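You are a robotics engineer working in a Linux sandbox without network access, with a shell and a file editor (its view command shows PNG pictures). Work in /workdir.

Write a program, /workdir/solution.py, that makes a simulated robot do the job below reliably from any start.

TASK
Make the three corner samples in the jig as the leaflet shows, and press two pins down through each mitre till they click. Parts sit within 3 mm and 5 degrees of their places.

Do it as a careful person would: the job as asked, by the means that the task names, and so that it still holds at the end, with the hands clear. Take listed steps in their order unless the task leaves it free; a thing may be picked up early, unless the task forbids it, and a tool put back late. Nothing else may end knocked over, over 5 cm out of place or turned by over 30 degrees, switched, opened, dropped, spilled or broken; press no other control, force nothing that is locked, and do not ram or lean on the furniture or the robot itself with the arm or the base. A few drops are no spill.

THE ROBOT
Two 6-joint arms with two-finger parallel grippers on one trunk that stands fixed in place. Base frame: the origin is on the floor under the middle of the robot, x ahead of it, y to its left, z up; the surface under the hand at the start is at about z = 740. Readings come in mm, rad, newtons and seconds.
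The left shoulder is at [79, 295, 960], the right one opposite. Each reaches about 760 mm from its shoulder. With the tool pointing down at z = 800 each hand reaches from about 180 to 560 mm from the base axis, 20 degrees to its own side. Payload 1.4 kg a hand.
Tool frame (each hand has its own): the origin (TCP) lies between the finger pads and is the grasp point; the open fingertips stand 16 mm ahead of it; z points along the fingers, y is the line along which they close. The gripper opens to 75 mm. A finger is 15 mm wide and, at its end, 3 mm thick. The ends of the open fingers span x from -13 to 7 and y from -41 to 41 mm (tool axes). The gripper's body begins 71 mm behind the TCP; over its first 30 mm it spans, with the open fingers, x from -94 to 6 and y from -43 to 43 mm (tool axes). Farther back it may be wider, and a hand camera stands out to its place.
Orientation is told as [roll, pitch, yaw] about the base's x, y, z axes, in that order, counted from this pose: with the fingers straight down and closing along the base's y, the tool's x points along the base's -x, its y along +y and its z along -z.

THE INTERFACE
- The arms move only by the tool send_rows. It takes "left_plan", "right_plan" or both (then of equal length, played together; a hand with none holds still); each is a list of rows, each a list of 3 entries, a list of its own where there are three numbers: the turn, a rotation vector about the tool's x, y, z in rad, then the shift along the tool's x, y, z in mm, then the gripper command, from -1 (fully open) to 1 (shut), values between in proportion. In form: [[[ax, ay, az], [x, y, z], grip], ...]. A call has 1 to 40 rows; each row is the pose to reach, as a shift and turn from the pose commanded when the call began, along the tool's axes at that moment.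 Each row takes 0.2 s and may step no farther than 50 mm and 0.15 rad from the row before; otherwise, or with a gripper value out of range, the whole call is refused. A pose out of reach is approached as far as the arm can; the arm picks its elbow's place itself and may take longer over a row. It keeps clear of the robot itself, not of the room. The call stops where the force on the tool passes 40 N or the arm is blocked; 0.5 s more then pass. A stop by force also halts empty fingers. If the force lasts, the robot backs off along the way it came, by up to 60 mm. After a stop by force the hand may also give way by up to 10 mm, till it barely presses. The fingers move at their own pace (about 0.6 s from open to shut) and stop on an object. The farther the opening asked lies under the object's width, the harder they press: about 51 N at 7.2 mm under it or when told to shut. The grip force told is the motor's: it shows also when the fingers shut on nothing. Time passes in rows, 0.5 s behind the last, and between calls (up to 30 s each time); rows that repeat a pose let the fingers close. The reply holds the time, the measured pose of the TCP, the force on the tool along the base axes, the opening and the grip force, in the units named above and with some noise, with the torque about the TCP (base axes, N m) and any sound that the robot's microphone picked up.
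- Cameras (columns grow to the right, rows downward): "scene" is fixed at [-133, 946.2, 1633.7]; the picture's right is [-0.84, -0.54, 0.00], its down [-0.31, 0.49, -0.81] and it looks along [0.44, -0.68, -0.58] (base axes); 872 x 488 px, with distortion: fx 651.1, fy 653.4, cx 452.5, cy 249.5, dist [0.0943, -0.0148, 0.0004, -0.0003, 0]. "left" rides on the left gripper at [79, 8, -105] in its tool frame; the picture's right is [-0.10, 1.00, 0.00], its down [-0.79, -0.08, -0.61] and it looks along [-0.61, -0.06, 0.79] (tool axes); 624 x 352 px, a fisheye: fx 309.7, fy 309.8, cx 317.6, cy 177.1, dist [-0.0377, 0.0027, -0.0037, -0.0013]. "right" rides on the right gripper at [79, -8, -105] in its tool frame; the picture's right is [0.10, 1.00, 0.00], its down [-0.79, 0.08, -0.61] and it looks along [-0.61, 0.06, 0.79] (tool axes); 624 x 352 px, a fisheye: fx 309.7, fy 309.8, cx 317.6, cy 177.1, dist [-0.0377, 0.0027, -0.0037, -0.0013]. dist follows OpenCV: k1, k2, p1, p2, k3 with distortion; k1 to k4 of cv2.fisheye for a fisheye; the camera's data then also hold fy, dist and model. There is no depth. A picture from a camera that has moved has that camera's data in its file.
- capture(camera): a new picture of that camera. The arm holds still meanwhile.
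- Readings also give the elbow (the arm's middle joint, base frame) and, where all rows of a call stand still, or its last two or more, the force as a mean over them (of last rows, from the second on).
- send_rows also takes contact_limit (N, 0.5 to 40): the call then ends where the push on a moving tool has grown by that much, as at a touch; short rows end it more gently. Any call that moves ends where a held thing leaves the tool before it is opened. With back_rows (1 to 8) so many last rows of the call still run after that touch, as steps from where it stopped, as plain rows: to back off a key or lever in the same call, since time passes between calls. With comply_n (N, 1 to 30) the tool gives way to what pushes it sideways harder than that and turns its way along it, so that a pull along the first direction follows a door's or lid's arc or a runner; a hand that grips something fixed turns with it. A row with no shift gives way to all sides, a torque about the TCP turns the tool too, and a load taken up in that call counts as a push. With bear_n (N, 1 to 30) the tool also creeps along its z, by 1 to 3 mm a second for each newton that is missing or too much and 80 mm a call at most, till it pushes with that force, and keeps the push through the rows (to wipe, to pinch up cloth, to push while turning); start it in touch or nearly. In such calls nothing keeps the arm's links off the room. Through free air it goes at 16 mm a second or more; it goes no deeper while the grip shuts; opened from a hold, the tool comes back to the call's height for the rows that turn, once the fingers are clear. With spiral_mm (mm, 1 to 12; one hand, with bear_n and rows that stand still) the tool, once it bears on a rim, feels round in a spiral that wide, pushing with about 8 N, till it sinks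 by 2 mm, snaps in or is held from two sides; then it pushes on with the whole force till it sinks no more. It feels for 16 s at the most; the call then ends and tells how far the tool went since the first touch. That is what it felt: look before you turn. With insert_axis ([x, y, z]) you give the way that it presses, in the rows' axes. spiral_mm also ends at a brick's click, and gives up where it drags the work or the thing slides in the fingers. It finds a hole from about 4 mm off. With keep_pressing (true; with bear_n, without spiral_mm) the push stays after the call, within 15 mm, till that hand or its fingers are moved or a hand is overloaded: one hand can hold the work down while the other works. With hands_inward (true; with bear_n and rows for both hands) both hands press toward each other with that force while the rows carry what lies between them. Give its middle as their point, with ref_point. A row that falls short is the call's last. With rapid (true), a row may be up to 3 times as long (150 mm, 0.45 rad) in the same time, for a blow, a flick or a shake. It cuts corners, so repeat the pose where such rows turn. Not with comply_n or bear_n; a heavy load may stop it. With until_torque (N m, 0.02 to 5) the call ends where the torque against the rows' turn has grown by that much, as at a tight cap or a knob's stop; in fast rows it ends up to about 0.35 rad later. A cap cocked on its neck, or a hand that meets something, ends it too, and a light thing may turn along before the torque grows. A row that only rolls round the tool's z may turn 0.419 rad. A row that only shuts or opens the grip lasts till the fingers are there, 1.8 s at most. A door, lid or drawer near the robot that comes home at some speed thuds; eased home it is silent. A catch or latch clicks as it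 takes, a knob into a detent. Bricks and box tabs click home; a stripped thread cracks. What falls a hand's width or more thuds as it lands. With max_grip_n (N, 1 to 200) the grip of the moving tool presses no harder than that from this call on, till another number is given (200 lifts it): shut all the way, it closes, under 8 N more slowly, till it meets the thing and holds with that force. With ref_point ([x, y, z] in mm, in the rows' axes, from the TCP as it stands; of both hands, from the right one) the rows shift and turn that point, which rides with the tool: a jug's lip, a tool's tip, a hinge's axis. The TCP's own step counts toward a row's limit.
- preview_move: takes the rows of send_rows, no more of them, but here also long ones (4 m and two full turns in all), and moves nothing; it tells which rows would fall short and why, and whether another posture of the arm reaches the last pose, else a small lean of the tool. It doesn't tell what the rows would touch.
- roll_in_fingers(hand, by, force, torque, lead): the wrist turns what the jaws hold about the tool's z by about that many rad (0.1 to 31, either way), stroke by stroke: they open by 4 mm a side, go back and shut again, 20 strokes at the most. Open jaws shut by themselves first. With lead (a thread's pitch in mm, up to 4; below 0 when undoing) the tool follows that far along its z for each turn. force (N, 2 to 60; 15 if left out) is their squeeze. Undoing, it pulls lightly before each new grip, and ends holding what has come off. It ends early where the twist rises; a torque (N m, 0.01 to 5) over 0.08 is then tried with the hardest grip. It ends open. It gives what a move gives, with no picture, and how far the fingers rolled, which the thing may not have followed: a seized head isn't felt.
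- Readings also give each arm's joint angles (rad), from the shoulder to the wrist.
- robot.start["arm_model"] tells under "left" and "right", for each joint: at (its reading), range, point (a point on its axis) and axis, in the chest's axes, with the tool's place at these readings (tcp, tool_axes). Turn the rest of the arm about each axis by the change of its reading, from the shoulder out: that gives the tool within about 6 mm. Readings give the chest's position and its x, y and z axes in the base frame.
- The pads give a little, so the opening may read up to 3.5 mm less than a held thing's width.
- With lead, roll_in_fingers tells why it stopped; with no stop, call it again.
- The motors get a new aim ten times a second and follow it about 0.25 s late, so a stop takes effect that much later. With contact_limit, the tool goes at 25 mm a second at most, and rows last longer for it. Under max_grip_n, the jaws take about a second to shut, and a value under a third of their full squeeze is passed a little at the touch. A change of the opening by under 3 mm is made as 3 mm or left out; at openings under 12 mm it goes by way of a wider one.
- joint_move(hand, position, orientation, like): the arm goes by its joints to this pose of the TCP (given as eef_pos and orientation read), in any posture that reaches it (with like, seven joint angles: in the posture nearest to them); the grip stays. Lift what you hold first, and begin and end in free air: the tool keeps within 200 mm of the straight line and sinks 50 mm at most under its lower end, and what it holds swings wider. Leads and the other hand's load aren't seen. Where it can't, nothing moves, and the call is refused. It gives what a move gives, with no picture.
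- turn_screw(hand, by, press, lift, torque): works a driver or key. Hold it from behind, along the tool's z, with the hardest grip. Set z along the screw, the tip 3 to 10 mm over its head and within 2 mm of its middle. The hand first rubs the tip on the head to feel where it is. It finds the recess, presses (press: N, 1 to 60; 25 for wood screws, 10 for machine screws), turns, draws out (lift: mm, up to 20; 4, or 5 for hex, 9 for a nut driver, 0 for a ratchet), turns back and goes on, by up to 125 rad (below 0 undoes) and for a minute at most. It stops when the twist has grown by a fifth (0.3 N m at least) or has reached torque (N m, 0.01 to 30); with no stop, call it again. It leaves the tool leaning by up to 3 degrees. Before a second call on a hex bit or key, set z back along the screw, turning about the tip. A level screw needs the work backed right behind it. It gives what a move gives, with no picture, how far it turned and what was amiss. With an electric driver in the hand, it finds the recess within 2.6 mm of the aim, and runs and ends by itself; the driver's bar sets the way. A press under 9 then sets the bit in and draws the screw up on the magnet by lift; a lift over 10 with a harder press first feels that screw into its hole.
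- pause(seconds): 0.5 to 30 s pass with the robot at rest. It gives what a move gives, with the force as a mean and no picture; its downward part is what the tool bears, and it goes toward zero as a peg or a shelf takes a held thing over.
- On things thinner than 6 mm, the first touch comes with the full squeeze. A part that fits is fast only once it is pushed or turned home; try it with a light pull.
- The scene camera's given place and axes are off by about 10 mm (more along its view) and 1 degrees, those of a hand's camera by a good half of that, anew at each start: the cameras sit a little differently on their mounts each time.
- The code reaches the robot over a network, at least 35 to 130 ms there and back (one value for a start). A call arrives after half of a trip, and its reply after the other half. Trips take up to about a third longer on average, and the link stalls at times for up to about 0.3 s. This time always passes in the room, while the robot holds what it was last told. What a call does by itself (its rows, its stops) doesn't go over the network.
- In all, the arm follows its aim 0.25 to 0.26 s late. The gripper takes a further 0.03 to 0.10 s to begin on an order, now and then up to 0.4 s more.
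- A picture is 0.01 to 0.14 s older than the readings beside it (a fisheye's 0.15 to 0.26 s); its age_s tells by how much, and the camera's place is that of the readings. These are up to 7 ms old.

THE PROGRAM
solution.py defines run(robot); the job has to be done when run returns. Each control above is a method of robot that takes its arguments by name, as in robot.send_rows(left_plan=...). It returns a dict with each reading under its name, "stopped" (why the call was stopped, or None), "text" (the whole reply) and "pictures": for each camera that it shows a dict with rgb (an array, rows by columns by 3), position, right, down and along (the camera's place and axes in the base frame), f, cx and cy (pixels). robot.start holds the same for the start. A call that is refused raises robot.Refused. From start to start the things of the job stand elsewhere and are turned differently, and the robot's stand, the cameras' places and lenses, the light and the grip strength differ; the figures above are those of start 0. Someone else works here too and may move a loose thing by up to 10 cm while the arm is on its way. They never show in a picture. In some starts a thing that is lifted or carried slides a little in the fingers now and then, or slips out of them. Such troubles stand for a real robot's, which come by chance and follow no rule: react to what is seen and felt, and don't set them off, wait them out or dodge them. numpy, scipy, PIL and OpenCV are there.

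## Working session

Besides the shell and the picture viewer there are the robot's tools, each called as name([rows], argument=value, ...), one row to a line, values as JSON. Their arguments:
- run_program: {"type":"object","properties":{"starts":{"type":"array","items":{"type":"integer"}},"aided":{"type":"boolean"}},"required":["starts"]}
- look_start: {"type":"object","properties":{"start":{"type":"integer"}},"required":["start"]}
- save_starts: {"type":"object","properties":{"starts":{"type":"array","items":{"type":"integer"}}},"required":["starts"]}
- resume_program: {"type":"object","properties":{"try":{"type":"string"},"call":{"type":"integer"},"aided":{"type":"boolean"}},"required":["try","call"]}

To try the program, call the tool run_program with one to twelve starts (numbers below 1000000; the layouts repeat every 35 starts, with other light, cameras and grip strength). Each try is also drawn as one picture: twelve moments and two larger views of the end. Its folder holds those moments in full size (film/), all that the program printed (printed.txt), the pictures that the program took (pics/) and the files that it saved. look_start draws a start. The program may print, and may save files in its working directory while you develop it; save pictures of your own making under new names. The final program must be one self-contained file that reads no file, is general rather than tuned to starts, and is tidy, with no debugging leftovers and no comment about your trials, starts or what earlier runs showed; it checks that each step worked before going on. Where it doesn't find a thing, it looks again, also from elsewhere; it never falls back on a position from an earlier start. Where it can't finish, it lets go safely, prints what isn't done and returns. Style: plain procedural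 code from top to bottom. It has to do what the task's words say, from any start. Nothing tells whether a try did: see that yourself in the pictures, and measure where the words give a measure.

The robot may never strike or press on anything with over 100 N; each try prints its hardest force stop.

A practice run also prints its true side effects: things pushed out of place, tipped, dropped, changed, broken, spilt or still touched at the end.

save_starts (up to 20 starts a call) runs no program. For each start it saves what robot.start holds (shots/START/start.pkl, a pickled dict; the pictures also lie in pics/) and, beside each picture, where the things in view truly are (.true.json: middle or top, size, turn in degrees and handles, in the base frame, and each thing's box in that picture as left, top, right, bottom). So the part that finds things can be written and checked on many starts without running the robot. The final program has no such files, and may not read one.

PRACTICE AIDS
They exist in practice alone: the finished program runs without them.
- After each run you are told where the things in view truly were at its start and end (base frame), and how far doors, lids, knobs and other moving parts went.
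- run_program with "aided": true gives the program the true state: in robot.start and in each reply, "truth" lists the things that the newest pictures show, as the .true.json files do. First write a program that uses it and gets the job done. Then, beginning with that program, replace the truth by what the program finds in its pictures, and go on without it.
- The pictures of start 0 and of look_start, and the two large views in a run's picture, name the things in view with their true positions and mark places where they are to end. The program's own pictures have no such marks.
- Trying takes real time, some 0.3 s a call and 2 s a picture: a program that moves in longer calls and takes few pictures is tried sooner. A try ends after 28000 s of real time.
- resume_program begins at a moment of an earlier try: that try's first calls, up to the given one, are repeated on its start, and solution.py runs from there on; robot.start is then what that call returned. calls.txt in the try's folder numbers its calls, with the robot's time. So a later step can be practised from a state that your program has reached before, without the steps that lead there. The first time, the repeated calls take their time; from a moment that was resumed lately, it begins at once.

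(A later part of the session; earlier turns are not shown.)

```bash
cd /workdir; ./L 024_start105 | cut -c1-230; ./L 024_start111 | cut -c1-230
```

```text
 found 1 14 missing []
upright red t 65 left n1 c5.5 w18 skew0.0 from [147. 269.  77.] [ 0.49 -0.59 -0.64] to [ 60. -80. 120.] [ 0.   -0.77 -0.64] seat0.6
  leg 15 0.65 139 [ 0.6  0.4 -0.2  1.5 -0.8 19.3]
  leg 16 0.61 87 [ 0.2  0.2  0.   1.7  1.1 18.5]
  gap 17.3 [ 0.5  1.4  1.2 -1.7  1.6  7.1]
  grasp 17 0.52 80 [  0.   -0.   -0.3 -10.7   9.1   4.9]
  grasp 18 0.50 68 [-0.2  0.   0.4 -1.5 16.  -3.9]
  slid? 0.33 0.35
  grasp 19 0.33 38 [ -1.2   0.1   0.8  -1.8 -12.3   2.1]
  trial 0 0 [-0.26 -1.28] [ 2.  -1.3 -0.4] 37.7 [-0.26 -1.28] pic20 true [ 60. -89.  99.] yaw0 tilt1 jig []
  trial 0 0 [ 0.59 -0.88] [1.4 0.3 1.5] 42.1 t:39.0 [ 0.57 -0.57] 
  trial 1.5 0 [ 0.05 -1.69] [ 1.6 -1.4  1.4] 36.1 [ 0.05 -1.69] 
  trial 1.5 0 [ 0.35 -1.73] [ 1.8 -0.9  2.3] 42.5 t:41.8 t:38.4 [-0.61 -2.47] 
  trial -1.5 0 [ 0.46 -1.07] [-0.4 -0.7  1.4] 42.5 1.5:33.9 [-0.11 -1.09] 
  trial -1.5 0 [-2.06 -3.33] [-1.   1.1  0.8] 38.4 [-2.06 -3.33] 
  trial 0 1.5 [ 0.74 -0.49] [0.1 0.4 2.7] 42.4 1.5:39.0 [-1.61 -2.61] 
  trial 0 1.5 [1.69 0.09] [ 0.8 -0.4  4.1] 43.8 t:43.0 t:42.6 t:39.8 1.5:33.8 [ 0.13 -0.41] 
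  trial 2.6 0 [-0.12 -1.79] [ 2.5 -1.6  0. ] 40.6 1.5:34.1 [-0.02 -0.33] 
  trial 2.6 0 [ 4.44 -2.39] [ 1.7 -0.1  4.7] 44.7 t:45.1 t:45.1 t:44.9 1.5:39.8 1.5:35.9 [-0.49 -1.38] 
  trial -2.6 0 [-0.62 -2.45] [ 0.2 -0.8 -0.2] 39.5 1.5:33.7 [ 0.31 -0.81] 
  trial -2.6 0 [-0.14 -1.89] [0.6 0.  2.3] 41.8 t:39.2 [-0.9  -2.57] 
  above [ 0.1  1.8 -3.2  2.2  2.2 -0.2] lift 31.0
  down [ -0.8  -2.6  41.8 -12.2   1.1  -3.6] [0.2 0.1 4.2] pic21 true [ 60. -89. 104.] yaw0 tilt0 jig [([59.0, 0.0, 49.0], 0)]
  shake 1.5 [-0.2 -0.9 32.  -8.1  0.6 -4.5] [-2.2 -0.8 -1.2] pic22 true [ 59. -89.  94.] yaw-1 tilt0 jig [([59.0, 0.0, 49.0], 0)]
  deep [ 0.3 -0.9 29.6 -9.7 -0.5 -2.9] [ 3.2  0.  -0.4]
  open pic23 true [ 59. -89.  62.] yaw-1 tilt0 jig [([59.0, 0.0, 49.0], 0)]
  off pic24 true [ 59. -89.  62.] yaw-1 tilt0 jig [([59.0, 0.0, 49.0], 0)]
  sits 25 [0.45 0.39 0.26 0.21 0.24] [-0.2 -0.1 -0.1  2.4 -4.1 -0.7]
upright grey t 263 left n1 c3.8 w18 skew0.0 from [-104.  132.   60.] [ 0.45 -0.22 -0.87] to [60. 42. 91.] [ 0.   -0.5  -0.87] seat0.0
  leg 26 0.63 69 [-0.2  0.1 -0.1 -0.7 -0.9 22.8]
  leg 27 0.59 69 [ -0.1  -0.1  -0.1   0.3  -0.9 -11.8]
  gap 17.2 [ 1.1 -0.7  0.9 -0.7 -6.6  2.9]
  grasp 28 0.58 51 [ 0.1 -0.1  1.2  5.3 12.9 -4.7]
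  grasp 29 0.49 51 [ 0.2  0.1 -0.5 -1.5  4.6  1.6]
  grasp 30 0.68 29 [ 0.9  0.  -0.7  0.7 21.6 -0.1]
  above [ 0.   2.2  1.7  9.9 -2.  -4. ] lift 20.0
  down [-0.2  2.2 35.9  9.6  1.1  3.1] [ 0.3 -0.8  0.9] pic31 true [59. 36. 98.] yaw0 tilt1 jig [([59.0, 0.0, 49.0], 0)]
  deep [-0.1  1.5 19.7  9.3 -1.6  2.3] [ 0.  -0.8  0.9]
  open pic32 true [60. 36. 62.] yaw0 tilt0 jig [([59.0, 0.0, 49.0], 0)]
  off pic33 true [60. 36. 62.] yaw0 tilt0 jig [([59.0, 0.0, 49.0], 0)]
  sits 34 [0.47 0.33 0.3  0.26 0.52] [ 0.1  0.2  0.1 -4.6  3.2 -0.8]
upright black t 296 left n1 c3.6 w18 skew0.0 from [-150.  334.   61.] [ 0.08 -0.15 -0.98] to [ 60. 164.  92.] [ 0.   -0.17 -0.98] seat0.0
  leg 35 0.53 72 [-0.  -0.1  0.1  2.6 -2.6 14.5]
  leg 36 0.52 113 [-0.  -0.2  0.1  1.5  2.2  2.6]
  gap 17.2 [  0.3  -1.2  -0.5 -13.3 -10.7  -9. ]
  grasp 37 0.51 110 [-0.4 -0.  -0.1 -2.9 -4.8 -4.6]
  grasp 38 0.50 114 [-0.1 -0.   0.1  1.7 -0.9  0.6]
  grasp 39 0.48 111 [ 0.2  0.  -0.1 -0.7  2.7 -2. ]
  above [-0.8 -0.8 -0.2 -0.8 10.5  1.5] lift 20.0
  down [ 0.2  0.4 38.4 -3.2  0.9  2.6] [ 0.6 -0.5  0.2] pic40 true [ 60. 161. 100.] yaw0 tilt0 jig [([59.0, 0.0, 49.0], 0)]
  deep [ 0.   0.7 21.2 -3.4 -4.4  1.5] [-1.  -0.1  0.1]
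  open pic41 true [ 60. 160.  62.] yaw0 tilt0 jig [([59.0, 0.0, 49.0], 0)]
  off pic42 true [ 60. 160.  62.] yaw0 tilt0 jig [([59.0, 0.0, 49.0], 0)]
  sits 43 [0.55 0.55 0.25 0.29 0.24] [-0.1 -0.2  0.8  0.2  2.3 -2.5]
lying red t 331 right n1 c5.7 w18 skew0.0 from [-133. -164.   35.] [-0.34  0.04 -0.94] to [  60. -129.  119.] [ 0.    0.34 -0.94] seat0.4
  leg 44 0.47 108 [-0.  -0.1 -0.2  1.1  4.4  3.5]
  leg 45 0.42 108 [ 0.  -0.  -0.1  1.   2.9  0.2]
  gap 17.2 [-0.1 -1.1  0.2 -6.5  1.2 -5.9]
  grasp 46 0.44 69 [-0.   0.  -0.3 -1.7  7.5  3.9]
  grasp 47 0.53 70 [ 0.1  0.  -0.2 -0.3  2.1 -0.6]
  grasp 48 0.48 65 [ 0.3 -0.1 -0.5 -0.9 14.5 -2.9]
  above [-0.3  0.2 -1.   0.3 -0.5  3.5] lift 2.0
  down [-0.7  1.3  2.3  0.5 -0.3  0.1] [0.8 0.5 1.8] pic49 true [  59. -124.   98.] yaw0 tilt2 jig [([59.0, 0.0, 49.0], 0)]
  open pic50 true [  59. -125.   97.] yaw0 tilt0 jig [([59.0, 0.0, 49.0], 0)]
  off pic51 true [  59. -125.   97.] yaw0 tilt0 jig [([59.0, 0.0, 49.0], 0)]
  sits 52 [0.26 0.31 0.32 0.2  0.36] [ -0.1   0.8   6.3 -40.8   7.5  -1.7]
lying grey t 363 right n2 c8.4 w18 skew0.0 from [  74. -406.   28.] [ 0.16  0.06 -0.98] to [-121. -119.   28.] [ 0.13 -0.11 -0.98] rest
  leg 53 0.63 70 [-0.3 -0.4 -0.   0.3  2.1 -6.2]
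  leg 54 0.55 70 [-0.1 -0.   0.  -1.6  0.6 -0.5]
  gap 17.2 [-0.8  1.  -0.4  9.2 -2.2 -0.4]
  grasp 55 0.49 57 [-0.2 -0.  -0.9 -0.   6.1 -2. ]
  grasp 56 0.49 58 [-0.3  0.1  0.5  1.7 -2.8  1.3]
  above [ 0.  -0.1 -0.4  0.8  3.4 -1.9]
  down -1.5 [-0.9 -0.9  0.2 -2.4  2.5  0.5] [-0.3 -0.3  4.6]
  grasp 57 0.47 57 [-0.4  0.1  0.7  1.9 -2.6  1.6]
  rests 58 0.08 78 [ 2.1  3.1 -0.1 -2.1 -4.9 23. ]
 found 1 62 missing [('lying', 'grey')]
 found 1 64 missing []
lying grey t 456 left n2 c11.5 w30 skew0.0 from [-109. -103.   18.] [ 0.58 -0.5  -0.64] to [-30. 249.  53.] [-0.   -0.64 -0.77] rest
  leg 65 0.49 67 [-0.   1.3 -0.2  0.2 -2.1 -2. ]
  leg 66 0.51 44 [ 1.1 -1.2 -0.1 -0.7 -0.3 -6.2]
  gap 29.2 [-0.6 -0.3  0.4  2.3 -3.4 -2.7]
  grasp 67 0.54 50 [ 0.4 -0.3 -0.6  1.3  3.6 -8.2]
  grasp 68 0.55 57 [ 0.3  0.  -0.4  1.   1.5 -0.5]
  above [ 0.8  0.8 -0.9  5.8 -0.5  0.5]
  down -1.5 [-0.8  1.1  0.4  1.  -5.1 -1. ] [-0.2  0.1  2.6]
  grasp 69 0.49 57 [ 0.1 -0.  -0.1 -0.2  0.4  0.1]
  rests 70 0.57 69 [ 0.6  0.4 -0.2 -1.2  6.1  1.8]
lying grey t 498 left n1 c6.3 w18 skew0.0 from [-49. 241.  56.] [ 0.87  0.   -0.5 ] to [ 60.   6. 118.] [ 0.   -0.5  -0.87] seat0.4
  leg 71 0.63 46 [  0.1  -0.5  -0.2   0.8  -0.3 -12.6]
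  leg 72 0.65 36 [ 0.5 -0.   0.1 -1.2  0.8  1.8]
  gap 17.2 [ 1.1 -0.1  0.6 -4.9 -4.8 -1.1]
  grasp 73 0.74 31 [  1.1  -0.1  -0.9  -2.6 -13.2   3. ]
  other destination
  grasp 74 0.66 44 [ 0.3 -0.3 -0.3 -3.1  1.8  1.2]
  grasp 75 0.68 39 [ 0.   0.1 -0.2  2.  -7.9 -1.7]
  above [-0.2 -0.3  0.5 -1.1  0.9  2.2] lift 4.8
  down [  -1.6   -1.2   13.5  -10.7 -144.6   -4. ] [-1.3  1.8  3.9] pic76 true [ 58.   0. 111.] yaw0 tilt8 jig [([59.0, 0.0, 49.0], 0)]
  shake 1.5 [  -0.9    3.4    6.2    8.1 -143.     2.1] [1.9 0.4 0.7] pic77 true [ 58.   4. 103.] yaw0 tilt8 jig [([59.0, 0.0, 49.0], 0)]
  shake 1.5 [  -0.1    5.3    5.9    6.7 -141.7    3.4] [ 0.4 -0.1  1.5] pic78 true [ 58.   4. 103.] yaw0 tilt8 jig [([59.0, 0.0, 49.0], 0)]
  open pic79 true [ 58.   4. 103.] yaw0 tilt11 jig [([59.0, 0.0, 49.0], 0)]
  nudge [-13.99   2.28 104.11] [-10.5    1.82 108.95] 0.0 pic80 true [ 59.   4. 103.] yaw0 tilt8 jig [([59.0, 0.0, 49.0], 0)]
  nudge [-13.99   2.28 104.11] [ -8.92   1.12 109.45] 0.0 pic81 true [60.  1. 97.] yaw0 tilt1 jig [([59.0, 0.0, 49.0], 0)]
  off pic82 true [60.  0. 97.] yaw0 tilt0 jig [([59.0, 0.0, 49.0], 0)]
  sits 83 [0.8  0.69 0.64 0.16 0.68] [ 0.4  0.6  0.6  1.8  3.5 -2.3]
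lying black t 537 right n2 c8.5 w18 skew0.0 from [ -23. -243.   28.] [ 0.34  0.07 -0.94] to [-121.   57.   27.] [ 0.11  0.32 -0.94] rest
  leg 84 0.73 71 [-0.3 -0.1 -0.1 -2.   3.  -2.2]
  leg 85 0.65 75 [ 0.1 -0.1 -0.1 -0.3 -0.6 -0.1]
  gap 17.2 [-0.7  0.1 -0.4 -2.7 -2.   3.8]
  grasp 86 0.65 62 [ 0.1  0.2  0.4 -1.4 -0.7  8.1]
  grasp 87 0.63 64 [ -1.3   0.4   1.8  -5.4 -10.8   5.6]
  above [ 0.5  0.2  1.5  3.3 -2.9 -4. ]
  down -1.5 [-1.2 -1.1 -0.5 -1.1  3.7  0.2] [ 0.2  1.1 -0.3]
  grasp 88 0.60 63 [-0.   0.   0.  -1.2 -1.3  0.5]
  rests 89 0.75 71 [  0.1   0.3  -1.4  13.2 -13.7   0.3]
lying black t 574 left n1 c5.3 w18 skew0.0 from [-122.   57.   36.] [ 0.06  0.16 -0.98] to [ 59. 127. 119.] [ 0.05 -0.17 -0.98] seat1.0
  leg 90 0.79 63 [-0.4 -0.9 -0.1  0.4  1.1  3.6]
  leg 91 0.75 63 [-0.2  0.4 -0.2  1.2  1.3 -1. ]
  gap 17.2 [ -1.2   0.2  -1.1   6.3   2.8 -14.1]
  grasp 92 0.67 53 [ 0.6 -0.1 -0.  -0.7  2.3 -3.8]
  grasp 93 0.57 52 [ 0.1  0.1 -0.2  0.6  4.2 -0.7]
  slid? 0.55 0.47
  grasp 94 0.55 56 [  2.    0.1  -0.4   1.3 -50.2  -3.9]
  above [ 0.1  0.3 -0.6  3.2  2.3 -0.1] lift 2.0
  down [ -0.3  -0.8   3.9  -4.1 -50.3  -3.3] [ 0.3 -0.3  1.7] pic95 true [ 59. 126. 100.] yaw-1 tilt4 jig [([59.0, 0.0, 49.0], 0)]
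  shake 1.5 [ -1.3  -1.5   2.4  -6.2 -41.5  -0.1] [-2.7 -0.9  2.2] pic96 true [ 59. 126.  99.] yaw0 tilt4 jig [([59.0, 0.0, 49.0], 0)]
  open pic97 true [ 60. 125.  97.] yaw0 tilt0 jig [([59.0, 0.0, 49.0], 0)]
  off pic98 true [ 60. 125.  97.] yaw0 tilt0 jig [([59.0, 0.0, 49.0], 0)]
  sits 99 [0.55 0.35 0.32 0.09 0.47] [ 0.3 -0.1 -0.5 -7.1  2.2  8.8]
 found 1 14 missing []
upright red t 66 left n2 c8.4 w18 skew0.0 from [-76. 386.  61.] [ 0.1  -0.14 -0.98] to [-120.  120.   61.] [-0.09  0.15 -0.98] rest
  leg 15 0.29 101 [ 0.2 -0.3 -0.   1.4  0.1 -3.5]
 found 1 19 missing [('upright', 'red')]
 found 1 21 missing [('upright', 'red')]
 found 0.7 23 missing []
upright red t 171 left n2 c8.4 w18 skew0.0 from [-76. 385.  61.] [ 0.1  -0.14 -0.98] to [-120.  120.   61.] [-0.09  0.15 -0.98] rest
  leg 24 0.24 65 [  0.2  -0.3  -0.    2.1  -0.8 -11.9]
 found 1 28 missing [('upright', 'red')]
 found 1 30 missing [('upright', 'red')]
 found 0.7 32 missing []
upright red t 263 left n2 c8.4 w18 skew0.0 from [-76. 386.  61.] [ 0.1  -0.14 -0.98] to [-120.  120.   61.] [-0.09  0.15 -0.98] rest
  leg 33 0.22 61 [ 0.1 -0.4 -0.   0.7 -1.  -0.1]
upright grey t 276 left n2 c9.6 w18 skew0.0 from [157. 361.  59.] [ 0.6  -0.23 -0.77] to [-35. 240.  59.] [ 0.64 -0.   -0.77] rest
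  leg 34 0.44 101 [-0.9 -0.2 -0.1 -1.6 -2.3  3.2]
  leg 35 0.36 98 [-0.2  0.2 -0.   0.5  3.7 -7.3]
  gap 17.1 [  0.5  -0.4   0.4 -10.3  -5.4  -6.4]
  slid? 0.32 0.31
  grasp 36 0.32 82 [-1.3 -0.1  0.2  0.1  4.6 -2.5]
  grasp 37 0.43 81 [-0.2 -0.1  0.1  2.8 -1.3  6.2]
  above [ 0.9 -1.9  0.1  0.3  2.3 -3.1]
  down -1.5 [ 0.9  1.9 -0.4  2.   1.1  4.5] [0.6 0.3 1.8]
  grasp 38 0.38 76 [ 0.2 -0.  -0.3  2.7  3.   4.2]
  rests 39 0.58 151 [-0.5 -0.2  0.1 -5.5 -4.7 -6.1]
upright grey t 302 left n1 c5.5 w30 skew0.0 from [-30. 248.  70.] [-0.   -0.5  -0.87] to [ 53.  35. 112.] [ 0.5   0.   -0.87] seat0.6
  leg 40 0.38 108 [ 0.7  0.1 -0.1  1.3  1.4 29.4]
  leg 41 0.38 100 [ 0.  -0.4 -0.1  2.4  3.3  1.7]
  gap 29.3 [-0.6  0.2  0.2  8.1  1.  -8.6]
  slid? 0.29 0.25
  grasp 42 0.29 80 [-0.2 -0.2 -0.3 -7.7  0.8 -0.8]
  slid? 0.46 0.42
  grasp 43 0.46 71 [ -0.5  -0.3  -2.5 -15.9  23.3  -0.2]
  grasp 44 0.41 72 [-0.  -0.   0.2 -2.4  5.4 -4.7]
  trial 0 0 [-0.28  0.66] [ 0.9 -0.3  3.3] 44.4 1.5:38.7 [-2.22  0.52] pic45 true [58. 35. 99.] yaw0 tilt2 jig []
  trial 0 0 [0.43 2.09] [ 0.3 -2.3  3.5] 44.4 t:45.5 t:45.1 t:44.6 1.5:41.7 1.5:38.0 [-2.7   0.18] 
  trial 1.5 0 [4.5  0.24] [ 2.4 -0.9  3.4] 45.6 1.5:46.0 1.5:46.0 2.5:46.5 2.5:46.7 t:46.1 t:46.2 t:46.3 [7.84 1.43] pic46 true [ 67.  36. 107.] yaw0 tilt3 jig []
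  trial 1.5 0 [ 4.87 -0.06] [ 2.7 -1.5  4. ] 45.4 t:46.4 t:46.3 t:46.3 1.5:46.2 1.5:46.6 2.5:46.1 2.5:46.5 [2.1  0.84] pic47 true [ 64.  37. 107.] yaw0 tilt1 jig []
  trial -1.5 0 [ 0.13 -0.55] [ 1.5 -0.3  4.3] 44.0 1.5:39.2 [-1.63 -0.82] 
  trial -1.5 0 [-2.45 -0.54] [ 1.7 -1.5  0.2] 35.7 [-2.45 -0.54] 
  trial 0 1.5 [ 0.37 -0.67] [ 0.1 -0.4  3. ] 43.8 1.5:40.9 1.5:38.5 [-2.4  -0.36] 
  trial 0 1.5 [0.38 0.94] [ 2.1 -1.9  4. ] 44.6 t:44.5 t:45.4 t:45.3 1.5:41.2 1.5:38.1 [-1.99  1.21] 
  trial 2.6 0 [ 4.55 -0.26] [ 2.3 -1.5  2.5] 45.8 1.5:44.4 1.5:37.9 [-1.41  1.46] 
  trial 2.6 0 [ 4.13 -1.05] [ 0.5 -0.6  4.2] 45.5 t:46.2 t:46.0 t:46.1 1.5:39.6 1.5:33.5 [-1.62  0.87] 
  trial -2.6 0 [-2.41 -0.16] [ 2.7 -1.2  1.1] 32.1 [-2.41 -0.16] 
  trial -2.6 0 [-2.45 -0.5 ] [ 1.6 -0.5 -0.9] 36.5 [-2.45 -0.5 ] 
  above [ 1.2 -2.5  3.7 11.7 12.8  4.7] lift 31.0
  down [ 0.5  0.2 43.9  3.6 -5.2  3.3] [ 1.4 -0.8  2.7] pic48 true [ 60.  35. 105.] yaw0 tilt2 jig []
  shake 1.5 [-1.8 -1.2 39.1  3.4  5.5  3.4] [ 4.3 -0.9  0.9] pic49 true [59. 35. 99.] yaw0 tilt1 jig []
  shake 1.5 [-1.3 -0.2 35.1  3.5 11.5  5.8] [ 0.8 -0.5  0.1] pic50 true [59. 35. 95.] yaw0 tilt1 jig []
  deep [-1.   0.2 29.2  6.3 10.3  1.6] [ 1.5 -0.2 -0.5]
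  open pic51 true [60. 34. 62.] yaw0 tilt0 jig []
  off pic52 true [59. 35. 62.] yaw0 tilt0 jig [([59.0, 0.0, 49.0], 0)]
  sits 53 [0.26 0.24 0.15 0.13 0.11] [-0.  -0.3 -0.2 -1.1  0.9  0.5]
upright black t 536 left n1 c5.1 w30 skew0.0 from [-68. 314.  70.] [ 0.42 -0.27 -0.87] to [ 53. 160. 112.] [ 0.5   0.   -0.87] seat0.6
  leg 54 0.56 104 [ -0.1   0.2  -0.1  -8.5 -11.9  30.1]
  leg 55 0.54 102 [-0.1  0.1  0.  -4.1 -7.1  6.5]
  gap 29.3 [-0.9 -1.9  0.3  1.8  2.2  4.4]
  grasp 56 0.57 103 [ -1.7  -0.5   0.1 -13.   -9.9  -7.6]
  grasp 57 0.63 96 [-0.2  0.   0.2  0.5  2.8 -2.6]
  slid? 0.49 0.47
  grasp 58 0.49 97 [ 0.5  0.  -0.7  1.8  1.6 -4.1]
  above [ 2.  -0.8  0.5  9.2 20.1 -2.4] lift 31.0
  down [  3.3  -0.7  44.9  -1.8 -11.1   1.7] [ 1.5 -0.5  3. ] pic59 true [ 64. 160. 107.] yaw-2 tilt1 jig [([59.0, 0.0, 49.0], 0)]
  shake 1.5 [  5.   -2.2  45.4  -4.4 -16.4   0.2] [ 2.4 -0.7  5.9] pic60 true [ 66. 159. 107.] yaw-2 tilt0 jig [([59.0, 0.0, 49.0], 0)]
  shake 1.5 [  5.7  -0.5  45.1  -1.  -14.8   3.5] [ 0.1 -0.6  2.8] pic61 true [ 67. 159. 107.] yaw-2 tilt0 jig [([59.0, 0.0, 49.0], 0)]
  shake 2.5 [  8.8  -0.3  45.   -3.3 -22.    6.1] [-1.3  1.3  1.4] pic62 true [ 70. 159. 107.] yaw-2 tilt0 jig [([59.0, 0.0, 49.0], 0)]
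  shake 2.5 [ 13.2   0.6  44.8  -3.9 -33.    6.5] [-2.6  0.8  1.8] pic63 true [ 74. 160. 107.] yaw-2 tilt1 jig [([59.0, 0.0, 49.0], 0)]
  deep [ 13.    0.6  44.6  -6.5 -44.7   5.9] [ 1.1 -0.4  2.7]
  open pic64 true [157. 169.  10.] yaw9 tilt97 jig [([59.0, 0.0, 49.0], 0)]
  off pic65 true [157. 169.  10.] yaw9 tilt97 jig [([59.0, 0.0, 49.0], 0)]
  sits 66 [0.06 0.05 0.05 0.04 0.07] [-0.1  0.2 -1.2 -1.4 -0.8 -0.6]
lying red t 581 right n1 c6.1 w18 skew0.0 from [-162.  -97.   36.] [-0.11 -0.13 -0.98] to [  57. -127.  122.] [ 0.14  0.17 -0.98] seat2.1
  leg 67 0.30 156 [-0.4  0.7 -0.1  5.1  4.9 -9.3]
 found 1 71 missing [('upright', 'red')]
 found 1 73 missing [('upright', 'red')]
 found 0.7 75 missing [('upright', 'red')]
 found 0.5 79 missing []
lying red t 713 right n1 c6.1 w18 skew0.0 from [-162.  -97.   36.] [-0.11 -0.13 -0.98] to [  57. -127.  122.] [ 0.14  0.17 -0.98] seat2.1
  leg 80 0.30 156 [-0.3  0.7 -0.1  6.2  6.4 -9.1]
 found 1 84 missing []
lying red t 767 right n1 c6.1 w18 skew0.0 from [-162.  -97.   36.] [-0.11 -0.13 -0.98] to [  57. -127.  122.] [ 0.14  0.17 -0.98] seat2.1
  leg 85 0.29 156 [ -0.4   0.6  -0.1   6.8   4.3 -12.1]
lying grey t 780 left n1 c8.5 w18 skew0.0 from [-93.  26.  36.] [ 0.    0.17 -0.98] to [ 54.   2. 122.] [ 0.24 -0.17 -0.96] seat2.9
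  leg 86 0.62 76 [-0.1  0.5  0.  -2.6  2.3  3.2]
  leg 87 0.52 84 [-0.1  0.   0.  -0.  -0.   0.3]
  gap 17.1 [-1.2 -0.6 -0.1  3.9  0.4 -2.1]
  grasp 88 0.50 44 [ 1.  -0.  -1.  -3.1 19.3  2. ]
  grasp 89 0.43 66 [ -0.8  -0.2   1.3  -1.1 -17.3  -7.6]
  grasp 90 0.50 62 [  0.    0.2   0.2 -13.2  -6.9  -4. ]
  above [-0.1 -0.4 -1.1  7.3  8.5 -1.1] lift 5.2
  down [  -2.3   -1.8    6.7    0.9 -239.4   -1.1] [ 4.4 -1.1  2.1] pic91 true [ 58.   0. 104.] yaw0 tilt14 jig [([59.0, 0.0, 49.0], 0)]
  shake 1.5 [  -1.4    2.8    6.2   11.6 -233.3    6.1] [ 4.  -1.   3.1] pic92 true [ 58.   3. 103.] yaw0 tilt14 jig [([59.0, 0.0, 49.0], 0)]
  shake 1.5 [  -1.     4.8    4.3   17.3 -224.7    8. ] [-2.3  2.   2.8] pic93 true [ 58.   3. 103.] yaw0 tilt14 jig [([59.0, 0.0, 49.0], 0)]
  open pic94 true [ 58.   3. 103.] yaw0 tilt14 jig [([59.0, -1.0, 49.0], 0)]
  nudge [-14.45   3.93 104.75] [ -9.47   0.57 111.2 ] 0.0 pic95 true [60. -1. 97.] yaw0 tilt1 jig [([59.0, -1.0, 49.0], 0)]
  nudge [-14.45   3.93 104.75] [ -8.52   0.81 112.17] 0.0 pic96 true [60. -1. 97.] yaw0 tilt1 jig [([59.0, -1.0, 49.0], 0)]
  off pic97 true [60. -1. 97.] yaw0 tilt0 jig [([59.0, -1.0, 49.0], 0)]
  sits 98 [0.79 0.51 0.29 0.19 0.54] [ 0.4 -0.3  1.2 -2.5  3.5 -0.3]
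lying black t 827 left n1 c6.5 w18 skew0.0 from [-175. -175.   35.] [ 0.5  -0.04 -0.87] to [ 57. 160. 119.] [ 0.12 -0.5  -0.86] seat1.7
  leg 99 0.63 105 [ -0.4   0.2  -0.2 -14.9   4.1 -13.4]
  leg 100 0.56 73 [ 0.2 -0.2 -0.2 -6.9  3.1  2.5]
  gap 17.3 [ -1.5  -1.7   2.7   2.2  16.5 -10.7]
  grasp 101 0.52 54 [ -1.6   0.6   1.1 -10.4  -9.2 -16.4]
  grasp 102 0.62 53 [ 0.4 -0.1 -0.8 -2.9  6.4  1.1]
  grasp 103 0.53 48 [ 0.8  0.1 -1.1 -0.5  2.9 -0.5]
  above [ 0.3  0.3  0.   7.6 10.9  3.4] lift 2.8
  down [   1.7    0.3   10.3    1.9 -149.1    0.7] [3.  1.1 2.9] pic104 true [ 60. 125. 107.] yaw-1 tilt9 jig [([59.0, -1.0, 49.0], 0)]
  shake 1.5 [  -0.3    1.1    6.4    4.7 -134.7    4.4] [-2.2  0.1  1.8] pic105 true [ 58. 125. 103.] yaw-1 tilt8 jig [([59.0, -1.0, 49.0], 0)]
  shake 1.5 [  -0.7    0.9    5.9    7.1 -128.7    3.1] [-2.8 -0.4  1.4] pic106 true [ 58. 125. 103.] yaw-1 tilt8 jig [([59.0, -1.0, 49.0], 0)]
  shake 2.5 [   0.5    3.8    6.3    6.6 -124.3   11.6] [-0.5 -1.2  0.6] pic107 true [ 58. 124. 103.] yaw0 tilt8 jig [([59.0, -1.0, 49.0], 0)]
  shake 2.5 [  -0.5    1.5    5.8    7.3 -118.4    8.8] [-3.8  0.3 -0.8] pic108 true [ 58. 124. 103.] yaw0 tilt7 jig [([59.0, -1.0, 49.0], 0)]
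  open pic109 true [ 58. 124. 103.] yaw0 tilt14 jig [([59.0, -1.0, 49.0], 0)]
  nudge [-14.11 154.58 111.84] [ -8.38 154.61 111.21] 0.0 pic110 true [ 59. 124.  97.] yaw-1 tilt1 jig [([59.0, -1.0, 49.0], 0)]
  nudge [-14.11 154.58 111.84] [ -8.23 153.83 111.71] 0.0 pic111 true [ 60. 124.  97.] yaw0 tilt1 jig [([59.0, -1.0, 49.0], 0)]
  off pic112 true [ 59. 124.  97.] yaw0 tilt0 jig [([59.0, -1.0, 49.0], 0)]
  sits 113 [0.22 0.08 0.17 0.12 0.21] [ 0.5 -0.  -0.1 -1.5  4.9  0.4]
```

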